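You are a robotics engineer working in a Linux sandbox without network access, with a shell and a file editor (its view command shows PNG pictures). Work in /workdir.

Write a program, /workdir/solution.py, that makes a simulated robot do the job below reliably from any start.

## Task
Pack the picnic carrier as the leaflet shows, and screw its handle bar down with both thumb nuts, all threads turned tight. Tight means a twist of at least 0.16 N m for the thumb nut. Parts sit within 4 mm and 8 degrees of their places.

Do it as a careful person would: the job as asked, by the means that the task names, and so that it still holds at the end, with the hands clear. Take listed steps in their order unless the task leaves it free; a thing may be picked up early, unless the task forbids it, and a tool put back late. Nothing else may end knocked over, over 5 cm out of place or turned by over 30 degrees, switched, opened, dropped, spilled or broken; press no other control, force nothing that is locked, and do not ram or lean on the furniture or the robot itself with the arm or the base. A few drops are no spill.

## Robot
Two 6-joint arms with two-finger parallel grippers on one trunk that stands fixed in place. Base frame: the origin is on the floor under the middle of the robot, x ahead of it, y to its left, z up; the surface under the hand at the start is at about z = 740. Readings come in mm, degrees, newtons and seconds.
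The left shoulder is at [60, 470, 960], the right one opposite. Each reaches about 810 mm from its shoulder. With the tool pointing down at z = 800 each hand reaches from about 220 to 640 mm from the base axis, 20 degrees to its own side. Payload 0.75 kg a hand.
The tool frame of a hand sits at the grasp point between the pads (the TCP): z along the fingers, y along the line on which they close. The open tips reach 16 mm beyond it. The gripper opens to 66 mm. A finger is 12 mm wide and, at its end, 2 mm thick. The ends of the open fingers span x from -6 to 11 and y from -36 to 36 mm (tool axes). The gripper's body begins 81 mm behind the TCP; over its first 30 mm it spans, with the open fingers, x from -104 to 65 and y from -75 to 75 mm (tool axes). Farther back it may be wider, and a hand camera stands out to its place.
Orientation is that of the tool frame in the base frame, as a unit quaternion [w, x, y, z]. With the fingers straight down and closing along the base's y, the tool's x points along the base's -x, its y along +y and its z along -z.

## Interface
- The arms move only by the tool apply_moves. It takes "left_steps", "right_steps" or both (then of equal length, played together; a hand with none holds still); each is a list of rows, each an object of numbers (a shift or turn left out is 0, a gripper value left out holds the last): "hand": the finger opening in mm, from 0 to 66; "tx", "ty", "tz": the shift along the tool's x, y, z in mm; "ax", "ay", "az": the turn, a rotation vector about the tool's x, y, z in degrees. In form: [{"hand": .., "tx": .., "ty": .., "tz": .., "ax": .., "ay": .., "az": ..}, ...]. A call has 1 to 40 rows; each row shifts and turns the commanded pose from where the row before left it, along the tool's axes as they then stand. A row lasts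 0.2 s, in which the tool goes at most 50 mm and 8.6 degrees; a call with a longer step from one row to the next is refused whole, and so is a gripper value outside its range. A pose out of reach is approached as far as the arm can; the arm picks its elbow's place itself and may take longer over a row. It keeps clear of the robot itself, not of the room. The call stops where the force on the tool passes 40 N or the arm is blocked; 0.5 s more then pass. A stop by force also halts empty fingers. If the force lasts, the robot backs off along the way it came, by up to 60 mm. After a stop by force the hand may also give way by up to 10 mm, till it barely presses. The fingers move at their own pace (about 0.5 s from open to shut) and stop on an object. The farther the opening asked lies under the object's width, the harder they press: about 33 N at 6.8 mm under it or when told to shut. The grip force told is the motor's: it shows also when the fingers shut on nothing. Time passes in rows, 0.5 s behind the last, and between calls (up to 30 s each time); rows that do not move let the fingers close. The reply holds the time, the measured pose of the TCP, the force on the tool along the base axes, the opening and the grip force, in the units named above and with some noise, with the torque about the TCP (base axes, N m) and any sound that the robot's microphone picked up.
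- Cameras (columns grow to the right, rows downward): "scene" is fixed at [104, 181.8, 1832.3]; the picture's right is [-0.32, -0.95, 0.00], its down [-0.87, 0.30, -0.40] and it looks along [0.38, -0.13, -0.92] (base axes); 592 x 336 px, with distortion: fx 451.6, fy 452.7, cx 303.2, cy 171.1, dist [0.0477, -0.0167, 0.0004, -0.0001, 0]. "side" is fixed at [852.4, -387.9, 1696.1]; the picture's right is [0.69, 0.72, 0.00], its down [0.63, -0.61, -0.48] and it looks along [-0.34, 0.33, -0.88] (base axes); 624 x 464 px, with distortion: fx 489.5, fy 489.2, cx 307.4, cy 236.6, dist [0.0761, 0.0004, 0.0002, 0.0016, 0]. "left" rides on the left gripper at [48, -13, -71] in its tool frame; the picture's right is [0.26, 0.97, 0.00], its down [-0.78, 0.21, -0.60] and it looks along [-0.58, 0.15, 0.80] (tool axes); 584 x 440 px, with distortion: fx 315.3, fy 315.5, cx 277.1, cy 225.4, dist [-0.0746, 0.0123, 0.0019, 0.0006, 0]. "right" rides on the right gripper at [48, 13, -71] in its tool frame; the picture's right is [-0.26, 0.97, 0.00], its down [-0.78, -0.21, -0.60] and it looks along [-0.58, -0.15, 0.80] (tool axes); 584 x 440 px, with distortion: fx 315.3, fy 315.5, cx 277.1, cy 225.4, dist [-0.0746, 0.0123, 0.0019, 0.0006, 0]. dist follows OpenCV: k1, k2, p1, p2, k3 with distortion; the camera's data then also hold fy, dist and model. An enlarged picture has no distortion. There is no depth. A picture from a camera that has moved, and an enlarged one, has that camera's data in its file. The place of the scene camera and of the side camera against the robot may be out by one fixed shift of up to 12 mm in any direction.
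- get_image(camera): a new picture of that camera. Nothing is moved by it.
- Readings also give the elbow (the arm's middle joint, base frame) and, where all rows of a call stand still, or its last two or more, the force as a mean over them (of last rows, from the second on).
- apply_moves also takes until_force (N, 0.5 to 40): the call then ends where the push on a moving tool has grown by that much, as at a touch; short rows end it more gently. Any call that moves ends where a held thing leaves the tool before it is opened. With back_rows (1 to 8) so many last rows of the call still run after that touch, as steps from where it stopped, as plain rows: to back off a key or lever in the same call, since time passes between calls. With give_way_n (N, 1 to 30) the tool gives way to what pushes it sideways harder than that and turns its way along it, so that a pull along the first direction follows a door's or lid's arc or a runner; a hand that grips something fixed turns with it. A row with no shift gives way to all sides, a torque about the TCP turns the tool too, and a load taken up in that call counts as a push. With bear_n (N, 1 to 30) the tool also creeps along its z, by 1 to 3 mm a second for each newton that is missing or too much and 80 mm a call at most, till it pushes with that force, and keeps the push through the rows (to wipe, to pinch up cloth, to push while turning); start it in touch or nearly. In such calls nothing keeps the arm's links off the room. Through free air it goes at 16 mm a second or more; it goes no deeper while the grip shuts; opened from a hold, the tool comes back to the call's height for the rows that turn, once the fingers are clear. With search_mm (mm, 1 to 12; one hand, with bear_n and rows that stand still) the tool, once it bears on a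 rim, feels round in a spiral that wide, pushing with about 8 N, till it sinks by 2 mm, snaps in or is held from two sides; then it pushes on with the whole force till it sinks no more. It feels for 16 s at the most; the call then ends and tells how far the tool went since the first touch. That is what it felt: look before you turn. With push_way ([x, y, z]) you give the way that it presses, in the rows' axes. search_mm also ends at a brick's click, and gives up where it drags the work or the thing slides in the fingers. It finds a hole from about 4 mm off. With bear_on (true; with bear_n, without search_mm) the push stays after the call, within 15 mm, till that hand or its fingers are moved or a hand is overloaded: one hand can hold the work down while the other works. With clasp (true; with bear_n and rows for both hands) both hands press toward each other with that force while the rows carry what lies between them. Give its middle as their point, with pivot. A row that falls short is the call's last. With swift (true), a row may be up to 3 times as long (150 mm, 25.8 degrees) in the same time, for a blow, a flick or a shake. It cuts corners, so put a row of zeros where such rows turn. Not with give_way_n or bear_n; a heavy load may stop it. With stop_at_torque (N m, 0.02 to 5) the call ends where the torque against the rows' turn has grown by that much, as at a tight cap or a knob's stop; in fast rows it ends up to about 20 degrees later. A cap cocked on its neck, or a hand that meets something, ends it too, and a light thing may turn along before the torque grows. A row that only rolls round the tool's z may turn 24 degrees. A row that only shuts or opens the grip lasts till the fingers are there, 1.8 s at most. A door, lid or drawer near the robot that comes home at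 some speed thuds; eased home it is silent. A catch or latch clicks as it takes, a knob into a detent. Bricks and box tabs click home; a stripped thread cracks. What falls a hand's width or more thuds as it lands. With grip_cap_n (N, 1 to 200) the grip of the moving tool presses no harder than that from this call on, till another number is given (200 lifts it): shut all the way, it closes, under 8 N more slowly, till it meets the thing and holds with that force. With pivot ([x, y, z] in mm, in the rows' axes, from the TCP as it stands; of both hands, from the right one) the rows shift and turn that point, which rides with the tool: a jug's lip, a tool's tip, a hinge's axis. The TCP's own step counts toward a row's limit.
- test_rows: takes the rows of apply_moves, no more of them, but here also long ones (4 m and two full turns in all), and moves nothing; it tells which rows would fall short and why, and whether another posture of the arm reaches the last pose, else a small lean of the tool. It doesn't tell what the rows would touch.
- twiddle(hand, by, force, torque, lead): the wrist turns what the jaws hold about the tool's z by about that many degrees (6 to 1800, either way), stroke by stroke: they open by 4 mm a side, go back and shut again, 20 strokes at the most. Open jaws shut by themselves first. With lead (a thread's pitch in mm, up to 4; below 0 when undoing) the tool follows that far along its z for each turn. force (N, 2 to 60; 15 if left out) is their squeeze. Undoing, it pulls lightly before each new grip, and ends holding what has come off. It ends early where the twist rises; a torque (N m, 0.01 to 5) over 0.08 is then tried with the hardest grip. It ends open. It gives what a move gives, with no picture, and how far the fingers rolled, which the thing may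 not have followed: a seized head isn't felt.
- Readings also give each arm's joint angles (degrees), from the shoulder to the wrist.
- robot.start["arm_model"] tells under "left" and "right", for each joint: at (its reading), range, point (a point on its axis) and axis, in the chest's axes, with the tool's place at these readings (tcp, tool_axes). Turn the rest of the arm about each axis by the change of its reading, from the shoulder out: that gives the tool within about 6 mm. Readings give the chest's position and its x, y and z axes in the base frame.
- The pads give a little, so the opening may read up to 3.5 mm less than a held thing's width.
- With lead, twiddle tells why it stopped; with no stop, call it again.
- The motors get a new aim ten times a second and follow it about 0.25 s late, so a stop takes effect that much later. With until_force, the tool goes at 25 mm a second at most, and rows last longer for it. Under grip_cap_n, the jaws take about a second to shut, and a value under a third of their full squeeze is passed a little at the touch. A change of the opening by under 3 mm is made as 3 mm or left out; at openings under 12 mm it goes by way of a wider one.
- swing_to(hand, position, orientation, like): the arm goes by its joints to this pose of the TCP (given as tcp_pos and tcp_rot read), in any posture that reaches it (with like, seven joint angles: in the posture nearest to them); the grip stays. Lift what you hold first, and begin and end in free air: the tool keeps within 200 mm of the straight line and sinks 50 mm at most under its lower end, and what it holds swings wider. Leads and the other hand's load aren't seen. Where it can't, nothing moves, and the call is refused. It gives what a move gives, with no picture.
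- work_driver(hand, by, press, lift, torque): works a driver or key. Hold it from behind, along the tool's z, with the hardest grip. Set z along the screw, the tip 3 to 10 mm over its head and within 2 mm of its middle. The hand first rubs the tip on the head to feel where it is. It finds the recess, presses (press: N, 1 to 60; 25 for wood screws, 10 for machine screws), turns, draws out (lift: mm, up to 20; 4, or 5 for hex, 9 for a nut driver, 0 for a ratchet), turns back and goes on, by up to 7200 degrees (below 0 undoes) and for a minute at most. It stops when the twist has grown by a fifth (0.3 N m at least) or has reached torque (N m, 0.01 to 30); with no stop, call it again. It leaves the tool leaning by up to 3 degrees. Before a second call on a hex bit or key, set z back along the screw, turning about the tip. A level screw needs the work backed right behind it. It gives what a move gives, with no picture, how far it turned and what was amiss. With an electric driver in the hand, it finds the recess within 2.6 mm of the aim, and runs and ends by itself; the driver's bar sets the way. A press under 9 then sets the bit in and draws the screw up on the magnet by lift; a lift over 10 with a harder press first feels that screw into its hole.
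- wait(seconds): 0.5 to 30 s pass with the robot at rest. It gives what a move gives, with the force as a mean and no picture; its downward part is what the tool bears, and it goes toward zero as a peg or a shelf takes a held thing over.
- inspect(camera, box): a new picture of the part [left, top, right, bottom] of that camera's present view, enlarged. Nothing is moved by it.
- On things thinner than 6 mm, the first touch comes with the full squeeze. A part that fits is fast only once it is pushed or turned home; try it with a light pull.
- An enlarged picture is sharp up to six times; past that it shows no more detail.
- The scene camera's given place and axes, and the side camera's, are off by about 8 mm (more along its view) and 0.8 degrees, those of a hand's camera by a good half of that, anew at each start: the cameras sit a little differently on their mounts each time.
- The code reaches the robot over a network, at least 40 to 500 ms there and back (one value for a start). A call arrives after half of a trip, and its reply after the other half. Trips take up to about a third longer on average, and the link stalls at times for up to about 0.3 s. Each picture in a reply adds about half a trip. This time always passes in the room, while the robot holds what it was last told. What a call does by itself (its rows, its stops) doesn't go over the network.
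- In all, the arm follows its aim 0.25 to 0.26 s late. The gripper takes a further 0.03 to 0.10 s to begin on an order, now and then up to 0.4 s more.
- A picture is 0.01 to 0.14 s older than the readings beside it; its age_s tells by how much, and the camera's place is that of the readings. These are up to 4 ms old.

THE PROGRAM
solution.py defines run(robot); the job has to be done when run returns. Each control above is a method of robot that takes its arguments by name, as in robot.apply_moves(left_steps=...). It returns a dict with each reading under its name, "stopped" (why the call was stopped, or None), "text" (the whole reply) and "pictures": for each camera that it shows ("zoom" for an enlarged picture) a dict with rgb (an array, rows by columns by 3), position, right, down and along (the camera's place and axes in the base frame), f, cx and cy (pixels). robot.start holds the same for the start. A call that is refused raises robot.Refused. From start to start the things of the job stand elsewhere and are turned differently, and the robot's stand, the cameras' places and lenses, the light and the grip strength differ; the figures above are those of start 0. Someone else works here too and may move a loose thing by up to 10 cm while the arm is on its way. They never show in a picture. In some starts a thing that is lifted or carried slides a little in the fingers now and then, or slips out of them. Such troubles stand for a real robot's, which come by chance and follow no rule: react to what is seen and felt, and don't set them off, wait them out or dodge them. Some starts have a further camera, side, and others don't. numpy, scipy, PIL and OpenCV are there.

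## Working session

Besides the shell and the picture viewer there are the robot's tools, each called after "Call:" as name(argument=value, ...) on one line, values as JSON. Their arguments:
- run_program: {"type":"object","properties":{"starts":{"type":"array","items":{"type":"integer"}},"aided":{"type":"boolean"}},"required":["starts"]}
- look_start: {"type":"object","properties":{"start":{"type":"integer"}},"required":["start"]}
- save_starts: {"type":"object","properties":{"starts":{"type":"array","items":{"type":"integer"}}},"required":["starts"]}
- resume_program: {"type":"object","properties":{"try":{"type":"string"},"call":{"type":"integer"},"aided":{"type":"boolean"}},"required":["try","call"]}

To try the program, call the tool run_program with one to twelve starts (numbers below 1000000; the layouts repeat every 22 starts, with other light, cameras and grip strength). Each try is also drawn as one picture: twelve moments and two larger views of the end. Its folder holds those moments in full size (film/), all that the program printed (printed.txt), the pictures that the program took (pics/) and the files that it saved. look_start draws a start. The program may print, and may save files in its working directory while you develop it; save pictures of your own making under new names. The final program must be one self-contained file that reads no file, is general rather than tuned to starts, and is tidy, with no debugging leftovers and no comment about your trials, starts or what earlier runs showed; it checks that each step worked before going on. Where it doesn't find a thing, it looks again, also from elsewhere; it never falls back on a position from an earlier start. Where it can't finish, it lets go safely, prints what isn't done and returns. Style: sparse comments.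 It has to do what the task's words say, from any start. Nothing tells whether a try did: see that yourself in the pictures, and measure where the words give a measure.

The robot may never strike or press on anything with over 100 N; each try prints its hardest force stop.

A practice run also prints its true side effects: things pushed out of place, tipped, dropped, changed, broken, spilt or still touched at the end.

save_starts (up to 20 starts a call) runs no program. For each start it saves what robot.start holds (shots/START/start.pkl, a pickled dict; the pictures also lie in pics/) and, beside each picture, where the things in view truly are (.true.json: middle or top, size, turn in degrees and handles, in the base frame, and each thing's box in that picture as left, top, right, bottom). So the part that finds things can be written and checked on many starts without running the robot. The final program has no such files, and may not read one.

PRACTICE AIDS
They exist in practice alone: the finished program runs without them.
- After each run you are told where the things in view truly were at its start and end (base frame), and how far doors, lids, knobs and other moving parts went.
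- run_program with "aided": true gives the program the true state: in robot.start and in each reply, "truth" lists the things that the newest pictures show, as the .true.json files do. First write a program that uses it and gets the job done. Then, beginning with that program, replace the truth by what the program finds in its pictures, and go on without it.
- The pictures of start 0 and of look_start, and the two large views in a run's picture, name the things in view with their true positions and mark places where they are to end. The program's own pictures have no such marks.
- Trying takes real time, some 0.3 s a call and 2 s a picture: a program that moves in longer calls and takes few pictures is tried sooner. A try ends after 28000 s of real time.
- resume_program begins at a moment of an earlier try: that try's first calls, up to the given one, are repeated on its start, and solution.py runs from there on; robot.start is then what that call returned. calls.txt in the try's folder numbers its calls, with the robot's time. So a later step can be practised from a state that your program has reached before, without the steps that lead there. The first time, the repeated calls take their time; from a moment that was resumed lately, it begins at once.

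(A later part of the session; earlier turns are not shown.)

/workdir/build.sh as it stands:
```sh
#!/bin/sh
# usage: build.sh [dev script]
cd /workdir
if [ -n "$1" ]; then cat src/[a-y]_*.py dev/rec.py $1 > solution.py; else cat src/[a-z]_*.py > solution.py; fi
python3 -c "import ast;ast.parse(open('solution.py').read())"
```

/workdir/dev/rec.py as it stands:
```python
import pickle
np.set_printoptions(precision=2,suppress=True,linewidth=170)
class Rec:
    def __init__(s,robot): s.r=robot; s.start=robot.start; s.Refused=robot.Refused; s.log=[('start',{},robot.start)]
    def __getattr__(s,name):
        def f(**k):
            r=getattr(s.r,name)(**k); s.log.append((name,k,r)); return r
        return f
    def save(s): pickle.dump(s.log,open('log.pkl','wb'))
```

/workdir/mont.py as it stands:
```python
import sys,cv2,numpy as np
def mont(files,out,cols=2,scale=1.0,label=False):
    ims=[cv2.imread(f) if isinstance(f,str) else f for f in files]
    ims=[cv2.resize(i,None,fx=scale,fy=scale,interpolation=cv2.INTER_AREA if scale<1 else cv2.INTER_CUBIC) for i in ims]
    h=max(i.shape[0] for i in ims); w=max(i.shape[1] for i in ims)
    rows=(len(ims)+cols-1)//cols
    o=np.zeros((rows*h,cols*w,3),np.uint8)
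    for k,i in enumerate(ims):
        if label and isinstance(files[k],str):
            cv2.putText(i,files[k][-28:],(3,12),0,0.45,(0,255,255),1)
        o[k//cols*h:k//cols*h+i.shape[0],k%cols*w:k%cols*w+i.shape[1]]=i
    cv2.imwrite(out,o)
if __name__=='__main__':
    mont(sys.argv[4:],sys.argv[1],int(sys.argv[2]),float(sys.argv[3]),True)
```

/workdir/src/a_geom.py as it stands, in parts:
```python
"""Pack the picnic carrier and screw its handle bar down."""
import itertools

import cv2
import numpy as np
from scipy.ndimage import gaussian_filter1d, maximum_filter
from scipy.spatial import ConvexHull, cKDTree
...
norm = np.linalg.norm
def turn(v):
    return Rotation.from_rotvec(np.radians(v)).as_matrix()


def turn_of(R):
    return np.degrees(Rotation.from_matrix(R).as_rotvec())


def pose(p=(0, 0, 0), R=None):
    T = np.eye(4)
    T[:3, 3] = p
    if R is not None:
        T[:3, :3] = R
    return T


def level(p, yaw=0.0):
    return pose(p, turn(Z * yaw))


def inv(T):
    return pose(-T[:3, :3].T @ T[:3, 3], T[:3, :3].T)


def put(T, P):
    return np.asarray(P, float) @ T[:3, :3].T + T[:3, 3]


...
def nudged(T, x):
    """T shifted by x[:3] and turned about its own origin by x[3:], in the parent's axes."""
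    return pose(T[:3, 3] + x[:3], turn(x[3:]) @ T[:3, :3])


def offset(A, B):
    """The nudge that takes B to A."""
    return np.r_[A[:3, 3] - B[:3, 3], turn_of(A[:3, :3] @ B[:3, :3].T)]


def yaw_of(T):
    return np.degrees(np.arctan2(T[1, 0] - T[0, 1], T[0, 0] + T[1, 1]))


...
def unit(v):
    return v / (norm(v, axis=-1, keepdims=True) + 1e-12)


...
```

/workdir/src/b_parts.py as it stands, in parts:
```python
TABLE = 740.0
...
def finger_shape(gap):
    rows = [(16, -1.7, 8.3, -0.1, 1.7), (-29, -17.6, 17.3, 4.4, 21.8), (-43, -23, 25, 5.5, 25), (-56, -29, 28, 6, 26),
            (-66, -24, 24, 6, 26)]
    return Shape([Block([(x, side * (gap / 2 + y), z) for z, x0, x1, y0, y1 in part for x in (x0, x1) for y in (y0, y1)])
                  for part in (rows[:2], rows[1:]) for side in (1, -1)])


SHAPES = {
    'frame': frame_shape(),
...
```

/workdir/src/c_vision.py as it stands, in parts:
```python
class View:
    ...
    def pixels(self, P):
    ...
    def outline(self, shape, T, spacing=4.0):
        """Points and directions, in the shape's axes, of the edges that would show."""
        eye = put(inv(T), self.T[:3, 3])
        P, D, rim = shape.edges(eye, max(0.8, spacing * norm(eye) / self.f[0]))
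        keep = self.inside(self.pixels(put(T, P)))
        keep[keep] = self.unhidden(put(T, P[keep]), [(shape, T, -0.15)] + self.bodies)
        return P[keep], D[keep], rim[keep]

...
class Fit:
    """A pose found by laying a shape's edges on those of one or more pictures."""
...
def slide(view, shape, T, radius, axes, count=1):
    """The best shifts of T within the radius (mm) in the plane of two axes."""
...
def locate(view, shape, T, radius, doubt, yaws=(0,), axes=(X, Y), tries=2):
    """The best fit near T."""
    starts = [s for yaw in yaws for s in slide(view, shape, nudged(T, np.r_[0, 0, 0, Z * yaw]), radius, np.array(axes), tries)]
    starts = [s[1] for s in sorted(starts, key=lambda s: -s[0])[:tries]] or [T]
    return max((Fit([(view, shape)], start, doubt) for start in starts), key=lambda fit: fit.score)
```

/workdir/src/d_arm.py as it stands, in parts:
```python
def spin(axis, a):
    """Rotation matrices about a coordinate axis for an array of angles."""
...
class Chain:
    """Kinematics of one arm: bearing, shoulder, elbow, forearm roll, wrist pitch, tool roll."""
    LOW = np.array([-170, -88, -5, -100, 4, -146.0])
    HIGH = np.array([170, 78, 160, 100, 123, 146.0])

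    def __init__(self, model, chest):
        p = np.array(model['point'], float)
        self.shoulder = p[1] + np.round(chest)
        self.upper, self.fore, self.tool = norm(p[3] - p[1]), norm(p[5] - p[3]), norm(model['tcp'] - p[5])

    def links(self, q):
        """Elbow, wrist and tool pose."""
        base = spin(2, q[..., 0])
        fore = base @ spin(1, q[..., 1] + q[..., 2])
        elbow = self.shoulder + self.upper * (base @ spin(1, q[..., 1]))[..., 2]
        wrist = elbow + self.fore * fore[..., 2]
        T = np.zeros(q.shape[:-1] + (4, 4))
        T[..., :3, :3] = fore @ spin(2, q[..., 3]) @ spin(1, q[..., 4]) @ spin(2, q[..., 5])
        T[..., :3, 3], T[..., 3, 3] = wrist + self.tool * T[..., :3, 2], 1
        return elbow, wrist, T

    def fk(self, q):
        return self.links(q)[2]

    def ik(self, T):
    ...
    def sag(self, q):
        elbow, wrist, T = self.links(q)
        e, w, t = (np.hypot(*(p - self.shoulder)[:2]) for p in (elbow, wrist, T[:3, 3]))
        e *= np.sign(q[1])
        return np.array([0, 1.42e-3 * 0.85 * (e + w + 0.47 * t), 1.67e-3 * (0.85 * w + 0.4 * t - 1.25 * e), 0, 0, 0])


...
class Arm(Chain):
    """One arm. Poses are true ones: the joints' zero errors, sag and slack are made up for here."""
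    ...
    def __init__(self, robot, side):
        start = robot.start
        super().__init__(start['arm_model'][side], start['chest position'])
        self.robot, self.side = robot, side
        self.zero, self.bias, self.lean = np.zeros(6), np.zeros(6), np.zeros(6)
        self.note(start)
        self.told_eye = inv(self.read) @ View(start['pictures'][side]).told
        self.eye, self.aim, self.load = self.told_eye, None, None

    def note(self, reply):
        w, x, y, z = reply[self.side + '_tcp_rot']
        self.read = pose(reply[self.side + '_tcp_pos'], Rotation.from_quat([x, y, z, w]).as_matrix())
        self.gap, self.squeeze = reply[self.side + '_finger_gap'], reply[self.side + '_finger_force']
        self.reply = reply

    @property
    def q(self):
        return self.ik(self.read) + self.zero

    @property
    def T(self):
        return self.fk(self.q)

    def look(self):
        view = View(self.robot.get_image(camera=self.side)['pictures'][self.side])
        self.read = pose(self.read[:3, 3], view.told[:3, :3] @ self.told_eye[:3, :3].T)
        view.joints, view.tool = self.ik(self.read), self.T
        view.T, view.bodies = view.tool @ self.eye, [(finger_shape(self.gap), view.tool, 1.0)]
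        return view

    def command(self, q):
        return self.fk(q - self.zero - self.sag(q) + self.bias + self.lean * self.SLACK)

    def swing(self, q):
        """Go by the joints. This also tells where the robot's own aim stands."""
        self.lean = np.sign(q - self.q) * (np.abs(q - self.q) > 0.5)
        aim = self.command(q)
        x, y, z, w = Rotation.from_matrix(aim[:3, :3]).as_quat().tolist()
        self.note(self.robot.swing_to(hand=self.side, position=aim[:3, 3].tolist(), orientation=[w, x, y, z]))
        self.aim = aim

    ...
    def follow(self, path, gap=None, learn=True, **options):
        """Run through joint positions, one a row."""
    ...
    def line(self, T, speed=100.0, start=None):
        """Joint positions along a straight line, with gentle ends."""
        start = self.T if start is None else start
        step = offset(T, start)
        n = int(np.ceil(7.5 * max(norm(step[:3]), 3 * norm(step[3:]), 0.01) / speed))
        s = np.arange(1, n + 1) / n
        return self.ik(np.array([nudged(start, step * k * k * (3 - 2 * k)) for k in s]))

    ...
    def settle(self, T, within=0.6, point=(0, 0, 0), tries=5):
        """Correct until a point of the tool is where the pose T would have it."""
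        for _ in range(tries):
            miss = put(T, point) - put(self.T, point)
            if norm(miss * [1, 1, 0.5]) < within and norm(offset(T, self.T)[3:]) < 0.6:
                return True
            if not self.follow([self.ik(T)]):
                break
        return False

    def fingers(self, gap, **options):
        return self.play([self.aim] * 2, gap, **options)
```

```bash
cd /workdir; cat > src/e_calib.py <<'E'


MOUNT_DOUBT = np.array([4, 4, 4, 0.45, 0.45, 0.45])
ZERO_DOUBT = np.array([1.5, 1.5, 1.5, 3, 3, 3])


def looking(eye, target, spot, roll, arm):
    """The tool pose whose camera stands at eye and has the target at spot (a direction in the picture's axes)."""
    d, s = unit(np.subtract(target, eye)), unit(arm.eye[:3, :3] @ spot)
    R = spin(2, roll) @ spin(1, 180.0)
    axis = np.cross(R @ s, d)
    R = turn(unit(axis) * np.degrees(np.arctan2(norm(axis), R @ s @ d))) @ R
    return pose(eye - R @ arm.eye[:3, 3], R)


def find_mount(arm, views):
    """Where the camera sits on the hand, from the fingers' outlines. Returns the fit."""
    sights = []
    for view in views:
        alone = copy.copy(view)
        alone.T, alone.bodies = arm.told_eye, []
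        sights.append((alone, Tips(view.gap)))
    right, down, along = arm.told_eye[:3, :3].T
    starts = [start for view, shape in sights[:3] for depth in (-6, 0, 6)
              for start in slide(view, shape, pose(along * depth), 13, np.array([right, down]))]
    fits = [Fit(sights, start, MOUNT_DOUBT, np.eye(4), (16, 12, 8, 5, 3, 2, 2))
            for _, start in sorted(starts, key=lambda s: -s[0])[:3]]
    return max(fits, key=lambda fit: fit.score)


class Calibration:
    """Joint zeros and camera mounts that make all sightings of things on the table agree."""

    def __init__(self, arms):
        self.arms, self.sights, self.places = arms, [], {}
        self.mounts = {arm: (np.eye(4), np.diag(1 / MOUNT_DOUBT ** 2)) for arm in arms}
        self.x = np.zeros((len(arms), 12))

    def set_mount(self, arm, fit):
        floor = np.diag(np.square([0.2, 0.2, 0.2, 0.05, 0.05, 0.05]))
        self.mounts[arm] = fit.T, np.linalg.inv(np.linalg.inv(fit.information + np.diag(1 / MOUNT_DOUBT ** 2)) + floor)
        self.apply()

    def add(self, arm, view, fit, key):
        floor = np.diag(np.square([0.5, 0.5, 0.5, 0.12, 0.12, 0.12]))
        weight = np.linalg.inv(np.linalg.inv(fit.information + 1e-3 * np.eye(6)) + floor)
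        self.sights.append((arm, view.joints, inv(view.T) @ fit.T, weight, key))
        self.places.setdefault(key, level((*fit.T[:2, 3], TABLE), yaw_of(fit.T)))

    def eye(self, arm, x):
        return inv(nudged(self.mounts[arm][0], x[6:])) @ arm.told_eye

    def apply(self):
        for arm, x in zip(self.arms, self.x):
            arm.zero, arm.eye = x[:6].copy(), self.eye(arm, x)

    def solve(self):
        keys, n = list(self.places), self.x.size
        for _ in range(3):
            H, g = np.eye(n + 3 * len(keys)) * 1e-6, np.zeros(n + 3 * len(keys))
            for i, (arm, x) in enumerate(zip(self.arms, self.x)):
                own = slice(12 * i, 12 * i + 12)
                H[own, own] = block_diag(np.diag(1 / ZERO_DOUBT ** 2), self.mounts[arm][1])
                g[own] = -H[own, own] @ x
                tried = x + 1e-3 * np.eye(13, 12, -1)
                eyes = np.array([self.eye(arm, t) for t in tried])
                for _, q, seen, weight, key in (s for s in self.sights if s[0] is arm):
                    miss = offset(arm.fk(q + tried[:, :6]) @ eyes @ seen, self.places[key])
                    J = np.c_[(miss[1:] - miss[0]).T * 1e3, -np.eye(6)[:, [0, 1, 5]]]
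                    weight = weight / (1 + miss[0] @ weight @ miss[0] / 25)
                    at = np.r_[np.arange(12) + 12 * i, np.arange(3) + n + 3 * keys.index(key)]
                    H[np.ix_(at, at)] += J.T @ weight @ J
                    g[at] -= J.T @ weight @ miss[0]
            step = np.linalg.solve(H, g)
            self.x += step[:n].reshape(self.x.shape)
            for key, (dx, dy, da) in zip(keys, step[n:].reshape(-1, 3)):
                self.places[key] = nudged(self.places[key], np.array([dx, dy, 0, 0, 0, da]))
        self.apply()
E
python3 - <<'E'
s=open('/workdir/src/a_geom.py').read()
s=s.replace('''    return np.r_[A[:3, 3] - B[:3, 3], turn_of(A[:3, :3] @ B[:3, :3].T)]''','''    return np.concatenate([A[..., :3, 3] - B[:3, 3], turn_of(A[..., :3, :3] @ B[:3, :3].T)], -1)''')
s=s.replace('import itertools\n','import copy\nimport itertools\n').replace('from scipy.ndimage','from scipy.linalg import block_diag\nfrom scipy.ndimage')
open('/workdir/src/a_geom.py','w').write(s)
s=open('/workdir/src/b_parts.py').read()
s=s.replace('''SHAPES = {''','''class Tips(Shape):
    """The outline of the fingers' ends."""

    def __init__(self, gap):
        super().__init__(finger_shape(gap).solids[:2])

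    def edges(self, eye, step):
        P, D, rim = super().edges(eye, step)
        keep = rim & (P[:, 2] > -12)
        return P[keep], D[keep], rim[keep]


SHAPES = {''')
open('/workdir/src/b_parts.py','w').write(s)
s=open('/workdir/src/d_arm.py').read()
s=s.replace("view.joints, view.tool = self.ik(self.read), self.T","view.joints, view.tool, view.gap = self.ik(self.read), self.T, self.gap")
s=s.replace('''    def links(self, q):''','''    def reaches(self, q):
        return ((q >= self.LOW) & (q <= self.HIGH)).all(-1)

    def links(self, q):''').replace("LOW = np.array([-170, -88, -5,","LOW = np.array([-170, -88, 16,")
open('/workdir/src/d_arm.py','w').write(s)
E
cat > dev/tools.py <<'E'
import time
def truth_pose(t): return level([*t['centre'][:2],TABLE],t['yaw'])
def overlay(view,items,k=1):
    im=cv2.resize(view.rgb[...,::-1].astype(np.uint8),None,fx=k,fy=k,interpolation=cv2.INTER_CUBIC)
    for n,(shape,T) in enumerate(items):
        P=view.outline(shape,T)[0]
        for u in view.pixels(put(T,P)): cv2.circle(im,tuple(((u+.5)*k*16-8).astype(int)),8,[(255,255,0),(255,0,255),(0,255,0)][n%3],-1,cv2.LINE_AA,4)
    return im
NSHOT=[0]
def shot(name,view,items=(),k=1):
    NSHOT[0]+=1; cv2.imwrite(f'o{NSHOT[0]:03d}_{name}.jpg',overlay(view,items,k),[1,92])
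def park(a):
    s=np.sign(a.shoulder[1]); a.swing(a.ik(pose([170,s*250,1130],spin(2,-s*63.)@spin(1,180.))))
def viewpoints(arm,F,n):
    target=F[:3,3]+30*Z; cands=[]
    for x in range(250,560,75):
        for y in range(-300,301,75):
            for z in (1070,1130):
                eye=np.array([x,F[1,3]+y,z])
                if norm(eye-target)>400: continue
                for roll in range(0,360,30):
                    T=looking(eye,target,np.array([0,-.3,1]),float(roll),arm); q=arm.ik(T)
                    if arm.reaches(q) and q[2]>30 and abs(q[3])<45 and T[2,2]<-.8 and T[2,3]>985 and T[0,3]<560: cands.append(q)
    Js=[]
    for q in cands:
        T=arm.fk(q); M=inv(T)@F
        Js.append(np.c_[offset(arm.fk(q+1e-3*np.eye(6))@M,F).T*1e3,np.array([offset(T@nudged(np.eye(4),1e-3*e)@M,F) for e in np.eye(6)]).T*1e3,np.eye(6)[:,[0,1,5]]]/np.array([.6,.6,.8,.15,.15,.15])[:,None])
    Js=np.array(Js); G=np.swapaxes(Js,1,2)@Js; H=np.diag(1/np.r_[ZERO_DOUBT,[.6]*3,[.4]*3,50,50,20]**2); out=[]
    for _ in range(n):
        k=np.argmax(np.linalg.slogdet(H+G)[1]); H=H+G[k]; out.append(cands[k])
    return sorted(out,key=lambda q:q[5])
def calibrate(robot,F,n=7):
    arms=[Arm(robot,h) for h in('left','right')]; cal=Calibration(arms); S=SHAPES['frame']
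    for a in arms: park(a)
    for a in arms:
        views=[]
        for k,q in enumerate(viewpoints(a,F,n)):
            a.swing(q); a.fingers((66,30,50)[k%3]); views.append(a.look())
        park(a)
        fit=find_mount(a,views); cal.set_mount(a,fit); print(a.side,'mount',round(fit.score,2),offset(a.eye,a.told_eye))
        for k,v in enumerate(views):
            v.tool=a.fk(v.joints+a.zero); v.T=v.tool@a.eye; v.bodies=[(finger_shape(v.gap),v.tool,1.0)]
            G=cal.places.get('frame',F)
            fit=locate(v,S,G,40 if k==0 else 20,(20,20,20,5,5,5),(-5,-2.5,0,2.5,5) if k<2 else (0,),tries=3)
            if fit.score>.4: cal.add(a,v,fit,'frame'); cal.solve()
            else: print('bad',k,fit.score); shot('bad',v,[(S,fit.T)])
        print('  zero',a.zero,'eye',offset(a.eye,a.told_eye),'frame',offset(cal.places['frame'],F))
    for a in arms: print('  res',np.sqrt(np.mean([offset(a.fk(q+a.zero)@a.eye@M,cal.places[k])**2 for b,q,M,w,k in cal.sights if b is a],0)))
    return arms,cal
E
cat > dev/y4.py <<'E'
def run(robot):
    robot=Rec(robot)
    try:
        t=time.time(); arms,cal=calibrate(robot,truth_pose(robot.start['truth'][0])); print(time.time()-t)
    finally: robot.save()
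E
./build.sh "dev/tools.py dev/y4.py"
```

```text
(no output)
```

Call:
run_program(starts=[8], aided=true)

```text
start 8: the program ran to its end; ended at 54 s after 46 calls; force stops 0; side effects: none; picture: runs/013_start8/film.png
truly, at the start (base frame, mm): carrier frame middle [446.0, 41.0, 836.0], turned 89.0 degrees; green tier middle [667.0, 529.0, 763.0], turned -108.0 degrees; white tier middle [450.0, 500.0, 763.0], turned -103.0 degrees; pink tier middle [579.0, 289.0, 763.0], turned 146.0 degrees; cross divider middle [323.0, -161.0, 755.0], turned 80.0 degrees; tier lid middle [362.0, 341.0, 754.0], turned -76.0 degrees; sake flask middle [725.0, -229.0, 798.0], turned -57.0 degrees; sake cup middle [325.0, 169.0, 754.0], turned 38.0 degrees; sake flask middle [594.0, -213.0, 798.0], turned -74.0 degrees; sake cup middle [474.0, -181.0, 754.0], turned -41.0 degrees; spice shaker middle [560.0, -116.0, 780.0], turned 132.0 degrees; handle bar middle [473.0, -379.0, 765.0], turned 70.0 degrees; thumb nut middle [584.0, -34.0, 748.0], turned 72.0 degrees; thumb nut middle [308.0, -57.0, 748.0], turned 35.0 degrees
truly, at the end (base frame, mm): carrier frame middle [446.0, 41.0, 836.0], turned 89.0 degrees; green tier middle [667.0, 529.0, 763.0], turned -108.0 degrees; white tier middle [450.0, 500.0, 763.0], turned -103.0 degrees; pink tier middle [579.0, 289.0, 763.0], turned 146.0 degrees; cross divider middle [323.0, -161.0, 755.0], turned 80.0 degrees; tier lid middle [362.0, 341.0, 754.0], turned -76.0 degrees; sake flask middle [725.0, -229.0, 798.0], turned -57.0 degrees; sake cup middle [325.0, 169.0, 754.0], turned 38.0 degrees; sake flask middle [594.0, -213.0, 798.0], turned -74.0 degrees; sake cup middle [474.0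, -181.0, 754.0], turned -41.0 degrees; spice shaker middle [560.0, -116.0, 780.0], turned 132.0 degrees; handle bar middle [473.0, -379.0, 765.0], turned 70.0 degrees; thumb nut middle [584.0, -34.0, 748.0], turned 72.0 degrees; thumb nut middle [308.0, -57.0, 748.0], turned 35.0 degrees
left mount 0.89 [-1.02 -4.52 -1.46 -0.02 -0.18 -0.19]
  zero [ 0.    0.16 -0.82 -2.36  0.41 -0.99] eye [-1.06 -4.42 -1.73  0.04 -0.01 -0.16] frame [-3.02 -6.9   0.    0.    0.   -0.79]
right mount 0.88 [ 7.11  4.86 -7.38 -0.26  0.18 -0.26]
  zero [-1.42 -0.49  0.55  2.95 -0.32  1.71] eye [ 6.9   4.52 -7.92 -0.38  0.47 -0.35] frame [ 3.08 -0.4   0.    0.    0.   -0.33]
  res [0.94 0.4  1.05 0.61 0.74 0.32]
  res [0.34 0.48 0.56 0.26 0.18 0.12]
23.91248369216919
```

```bash
cd /workdir; cat > dev/off.py <<'E'
import sys,glob,pickle,os
os.environ['OMP_NUM_THREADS']='1'
sys.path[:0]=['/workdir']
exec(''.join(open(f).read() for f in sorted(glob.glob('/workdir/src/[a-y]_*.py')))+open('/workdir/dev/rec.py').read()+open('/workdir/dev/tools.py').read())
from mont import mont
class Replay:
    class Refused(Exception): pass
    def __init__(s,run):
        s.log=pickle.load(open(f'/workdir/runs/{run}/log.pkl','rb')); s.start=s.log[0][2]; s.i=0
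    def __getattr__(s,name):
        def f(**k):
            s.i+=1; n,_,r=s.log[s.i]; assert n==name,(s.i,n,name); return r
        return f
E
cat > /tmp/p.py <<'E'
exec(open('/workdir/dev/off.py').read())
r=Replay('013_start8')
arms,cal=calibrate(r,truth_pose(r.start['truth'][0]))
for a,q,M,w,k in cal.sights: print(a.side,q,offset(a.fk(q+a.zero)@a.eye@M,cal.places[k]),np.sqrt(np.diag(np.linalg.inv(w))))
mont([x[2]['pictures'][x[1]['camera']]['rgb'][...,::-1].copy() for x in r.log if x[0]=='get_image'],'/tmp/m.png',5,.55)
print([x[2]['pictures'][x[1]['camera']].get('age_s') for x in r.log if x[0]=='get_image'])
E
python3 /tmp/p.py
```

```text
left mount 0.89 [-1.02 -4.52 -1.46 -0.02 -0.18 -0.19]
  zero [ 0.    0.16 -0.82 -2.36  0.41 -0.99] eye [-1.06 -4.42 -1.73  0.04 -0.01 -0.16] frame [-3.02 -6.9   0.    0.    0.   -0.79]
right mount 0.88 [ 7.11  4.86 -7.38 -0.26  0.18 -0.26]
  zero [-1.42 -0.49  0.55  2.95 -0.32  1.71] eye [ 6.9   4.52 -7.92 -0.38  0.47 -0.35] frame [ 3.08 -0.4   0.    0.    0.   -0.33]
  res [0.94 0.4  1.05 0.61 0.74 0.32]
  res [0.34 0.48 0.56 0.26 0.18 0.12]
left [ -70.57   34.41   59.95   22.01   71.79 -125.2 ] [-2.23  0.08 -2.67 -1.54  1.9  -0.81] [0.73 0.6  0.88 0.25 0.29 0.29]
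left [-28.79  44.39  39.15 -31.25  89.35 -90.95] [ 0.03  0.03 -0.39 -0.03 -0.2   0.13] [0.56 0.59 1.22 0.37 0.26 0.18]
left [-43.65  14.3   94.82 -20.89  40.07 -81.95] [ 0.52  0.15  0.32  0.3  -0.25  0.13] [0.57 0.55 0.79 0.22 0.23 0.19]
left [-18.55  50.05  37.77 -34.87 104.45  19.14] [-0.28 -0.76  0.11  0.05 -0.2   0.12] [0.54 0.84 0.96 0.17 0.19 0.16]
left [-70.42   9.82  96.29  34.54  62.58  24.05] [ 0.67  0.08  0.16  0.22 -0.21  0.09] [0.71 0.6  0.8  0.17 0.25 0.22]
left [-70.49  47.37  34.49  35.15 100.07  80.52] [ 0.25  0.19 -0.55  0.32 -0.26  0.1 ] [0.58 0.54 0.8  0.3  0.24 0.21]
left [-22.06  41.41  45.73 -20.68  87.72 123.45] [-0.65 -0.69 -0.13  0.14 -0.15  0.12] [0.59 0.82 0.91 0.17 0.2  0.17]
right [  28.97   41.54   47.95   23.67   75.23 -143.74] [-0.72  1.07 -1.11  0.66  0.02 -0.22] [0.63 0.89 1.11 0.23 0.27 0.19]
right [ 59.23   9.42  97.57 -25.01  42.99 -63.16] [-0.11 -0.09 -0.09 -0.07 -0.16 -0.08] [0.66 0.86 1.   0.18 0.25 0.22]
right [ 77.06  45.01  46.92 -35.41  88.85 -29.78] [ 0.43  0.28 -0.13 -0.16  0.27 -0.17] [0.74 0.57 0.9  0.21 0.35 0.25]
right [ 31.01  35.88  59.01  30.77  81.23 -14.2 ] [-0.15  0.39 -0.31 -0.02 -0.24 -0.05] [0.57 0.82 0.99 0.18 0.21 0.18]
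right [33.71 35.81 54.08 34.48 79.16 52.66] [ 0.05  0.48 -0.82  0.01 -0.24 -0.03] [0.56 0.72 0.95 0.29 0.24 0.19]
right [ 69.44  31.52  67.13 -19.25  55.66 125.48] [ 0.28 -0.14 -0.05 -0.08  0.14 -0.13] [0.61 0.54 0.65 0.21 0.22 0.23]
right [ 54.06  46.39  43.66   0.53  66.79 141.4 ] [ 0.13  0.05  0.43  0.12 -0.08  0.04] [0.53 0.53 0.69 0.29 0.19 0.16]
[0.04, 0.047, 0.027, 0.018, 0.046, 0.033, 0.034, 0.022, 0.019, 0.043, 0.023, 0.04, 0.044, 0.036]
```

View /tmp/m.png

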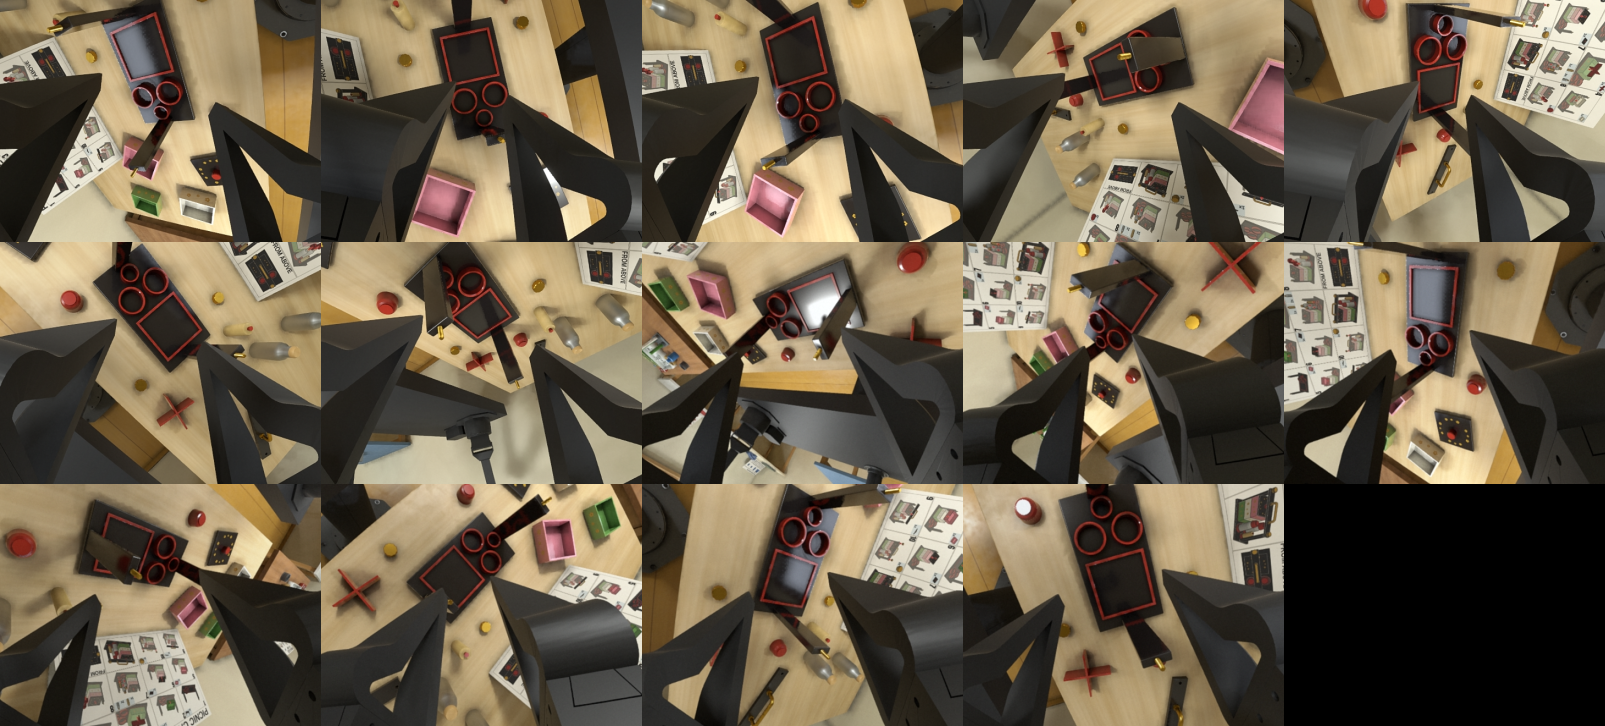

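```bash
cd /workdir; python3 - <<'E'
s=open('dev/tools.py').read()
a=s.index('        for k,v in enumerate(views):'); b=s.index("        print('  zero'")
s=s[:a]+'''        for again in (0,1):
            old=list(cal.sights)
            for k,v in enumerate(views):
                v.tool=a.fk(v.joints+a.zero); v.T=v.tool@a.eye; v.bodies=[(finger_shape(v.gap),v.tool,1.0)]
                G=cal.places.get('frame',F)
                if again: fit=Fit([(v,S)],G,(20,20,20,5,5,5),None,(6,4,3,2,2,2))
                else: fit=locate(v,S,G,40 if k==0 else 20,(20,20,20,5,5,5),(-5,-2.5,0,2.5,5) if k<2 else (0,),tries=3)
                if again: cal.sights=[s for s in cal.sights if s[1] is not v.joints]
                if fit.score>.4: cal.add(a,v,fit,'frame'); cal.solve()
                elif again: print('bad',k,fit.score); shot('bad',v,[(S,fit.T)])
'''+s[b:]
open('dev/tools.py','w').write(s)
E
python3 /tmp/p.py
```

```text
left mount 0.89 [-1.02 -4.52 -1.46 -0.02 -0.18 -0.19]
  zero [-0.01  0.2  -0.86 -2.38  0.4  -0.98] eye [-1.11 -4.49 -1.78  0.02  0.02 -0.17] frame [-3.   -7.15  0.    0.    0.   -0.8 ]
right mount 0.88 [ 7.11  4.86 -7.38 -0.26  0.18 -0.26]
  zero [-1.46 -0.47  0.53  2.97 -0.31  1.66] eye [ 6.96  4.6  -7.92 -0.36  0.46 -0.33] frame [ 3.32 -0.64  0.    0.    0.   -0.34]
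  res [0.36 0.46 0.43 0.18 0.22 0.12]
  res [0.32 0.48 0.48 0.09 0.22 0.15]
left [ -70.57   34.41   59.95   22.01   71.79 -125.2 ] [ 0.45  0.5  -0.71  0.1  -0.22 -0.04] [0.62 0.55 0.72 0.2  0.23 0.22]
left [-28.79  44.39  39.15 -31.25  89.35 -90.95] [-0.17 -0.2  -0.28 -0.08 -0.18  0.14] [0.56 0.6  1.18 0.32 0.23 0.18]
left [-43.65  14.3   94.82 -20.89  40.07 -81.95] [ 0.35 -0.02  0.37  0.25 -0.21  0.14] [0.57 0.55 0.79 0.22 0.23 0.19]
left [-18.55  50.05  37.77 -34.87 104.45  19.14] [-0.32 -0.74 -0.05  0.04 -0.19  0.12] [0.54 0.82 0.95 0.17 0.19 0.16]
left [-70.42   9.82  96.29  34.54  62.58  24.05] [ 0.54  0.15  0.11  0.22 -0.21  0.14] [0.71 0.6  0.8  0.17 0.25 0.22]
left [-70.49  47.37  34.49  35.15 100.07  80.52] [ 0.19  0.1  -0.75  0.3  -0.29  0.09] [0.58 0.54 0.8  0.3  0.24 0.21]
left [-22.06  41.41  45.73 -20.68  87.72 123.45] [-0.32 -0.77 -0.14  0.11 -0.2   0.17] [0.59 0.82 0.91 0.17 0.2  0.17]
right [  28.97   41.54   47.95   23.67   75.23 -143.74] [-0.67  1.02 -0.79  0.04 -0.29 -0.3 ] [0.63 0.92 1.03 0.18 0.24 0.19]
right [ 59.23   9.42  97.57 -25.01  42.99 -63.16] [-0.07 -0.12 -0.06 -0.07 -0.17 -0.09] [0.66 0.85 1.   0.18 0.25 0.22]
right [ 77.06  45.01  46.92 -35.41  88.85 -29.78] [ 0.42  0.26 -0.23 -0.17  0.28 -0.17] [0.74 0.57 0.9  0.21 0.35 0.25]
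right [ 31.01  35.88  59.01  30.77  81.23 -14.2 ] [-0.05  0.44 -0.29 -0.01 -0.26 -0.06] [0.57 0.82 0.99 0.18 0.21 0.18]
right [33.71 35.81 54.08 34.48 79.16 52.66] [ 0.11  0.49 -0.82 -0.01 -0.26 -0.03] [0.56 0.72 0.95 0.28 0.24 0.19]
right [ 69.44  31.52  67.13 -19.25  55.66 125.48] [ 0.28 -0.2  -0.16 -0.12  0.15 -0.14] [0.61 0.54 0.65 0.21 0.22 0.23]
right [ 54.06  46.39  43.66   0.53  66.79 141.4 ] [ 0.12  0.05  0.36  0.1  -0.05  0.05] [0.53 0.53 0.69 0.29 0.19 0.16]
[0.04, 0.047, 0.027, 0.018, 0.046, 0.033, 0.034, 0.022, 0.019, 0.043, 0.023, 0.04, 0.044, 0.036]
```

```bash
cd /workdir; python3 - <<'E'
s=open('src/d_arm.py').read()
s=s.replace('''        self.zero, self.bias, self.lean = np.zeros(6), np.zeros(6), np.zeros(6)
''','''        self.base, self.zero, self.bias, self.lean = np.eye(4), np.zeros(6), np.zeros(6), np.zeros(6)
''').replace('''    @property
    def q(self):
        return self.ik(self.read) + self.zero

    @property
    def T(self):
        return self.fk(self.q)
''','''    def tool(self, q):
        return self.base @ self.fk(q + self.zero)

    def joints(self, T):
        return self.ik(inv(self.base) @ T) - self.zero

    @property
    def q(self):
        return self.ik(self.read)

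    @property
    def T(self):
        return self.tool(self.q)
''').replace("self.fk(q - self.zero - self.sag(q)","self.fk(q - self.sag(q)").replace("return self.ik(np.array([nudged","return self.joints(np.array([nudged").replace("self.follow([self.ik(T)])","self.follow([self.joints(T)])")
s=s.replace("self.upper, self.fore, self.tool =","self.upper, self.fore, self.hand =").replace("self.tool * T","self.hand * T")
s=s.replace('''        view.joints, view.tool, view.gap = self.ik(self.read), self.T, self.gap
        view.T, view.bodies = view.tool @ self.eye, [(finger_shape(self.gap), view.tool, 1.0)]
        return view
''','''        view.joints, view.gap = self.q, self.gap
        return self.hang(view)

    def hang(self, view):
        """Give a view of this hand's camera its pose, by the present calibration."""
        view.tool = self.tool(view.joints)
        view.T, view.bodies = view.tool @ self.eye, [(finger_shape(view.gap), view.tool, 1.0)]
        return view
''')
open('src/d_arm.py','w').write(s)
s=open('src/e_calib.py').read()
s=s.replace("ZERO_DOUBT = np.array([1.5, 1.5, 1.5, 3, 3, 3])","ARM_DOUBT = np.array([1.5, 1.5, 1.5, 3, 3, 3, 2, 2, 1, 0.3, 0.3, 0.1])")
s=s.replace("np.zeros((len(arms), 12))","np.zeros((len(arms), 18))")
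a=s.index("    def eye(self"); b=s.index("    def solve")
s=s[:a]+'''    def errors(self, arm, x):
        """Joint zeros, the arm's foot and the camera's mount."""
        return (x[:6].copy(), nudged(pose(arm.shoulder), x[6:12]) @ pose(-arm.shoulder),
                inv(nudged(self.mounts[arm][0], x[12:])) @ arm.told_eye)

    def apply(self):
        for arm, x in zip(self.arms, self.x):
            arm.zero, arm.base, arm.eye = self.errors(arm, x)

'''+s[b:]
s=s.replace("slice(12 * i, 12 * i + 12)","slice(18 * i, 18 * i + 18)").replace("ZERO_DOUBT","ARM_DOUBT").replace('''                tried = x + 1e-3 * np.eye(13, 12, -1)
                eyes = np.array([self.eye(arm, t) for t in tried])
''','''                zeros, bases, eyes = map(np.array, zip(*(self.errors(arm, x + d) for d in 1e-3 * np.eye(19, 18, -1))))
''').replace("arm.fk(q + tried[:, :6]) @ eyes","bases @ arm.fk(q + zeros) @ eyes").replace("np.arange(12) + 12 * i","np.arange(18) + 18 * i")
open('src/e_calib.py','w').write(s)
s=open('dev/tools.py').read()
s=s.replace("v.tool=a.fk(v.joints+a.zero); v.T=v.tool@a.eye; v.bodies=[(finger_shape(v.gap),v.tool,1.0)]","a.hang(v)").replace("ZERO_DOUBT","ARM_DOUBT[:6]").replace("a.fk(q+a.zero)","a.tool(q)").replace("print('  zero',a.zero,","print('  zero',cal.x[arms.index(a)][:12],")
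open('dev/tools.py','w').write(s)
E
sed -i 's/a.fk(q+a.zero)/a.tool(q)/; /^for a,q/d; /^print/d; /^mont/d' /tmp/p.py; echo "print(cal.x)" >> /tmp/p.py; python3 /tmp/p.py
```

```text
left mount 0.89 [-1.02 -4.52 -1.46 -0.02 -0.18 -0.19]
  zero [ 0.02 -0.08 -0.74 -2.32  0.41 -0.69 -0.    0.    0.17 -0.03  0.31  0.  ] eye [-1.16 -4.57 -1.74 -0.04  0.04 -0.19] frame [-3.55 -6.78  0.    0.    0.   -1.02]
right mount 0.88 [ 7.11  4.86 -7.38 -0.26  0.18 -0.26]
  zero [-1.18 -0.19  0.38  2.98 -0.37  2.    0.05 -2.01  0.57  0.08 -0.1  -0.01] eye [ 6.94  4.5  -7.86 -0.43  0.46 -0.37] frame [ 1.51  0.1   0.    0.    0.   -0.42]
  res [0.27 0.28 0.36 0.1  0.05 0.08]
  res [0.25 0.33 0.46 0.07 0.13 0.1 ]
[[ 0.71 -0.14 -0.7  -2.31  0.42 -0.58 -0.05  2.01  0.15 -0.03  0.37  0.   -0.13  0.01  0.12  0.04 -0.23  0.01]
 [-1.18 -0.19  0.38  2.98 -0.37  2.    0.05 -2.01  0.57  0.08 -0.1  -0.01 -0.18  0.01  0.16  0.18 -0.28  0.11]]
```

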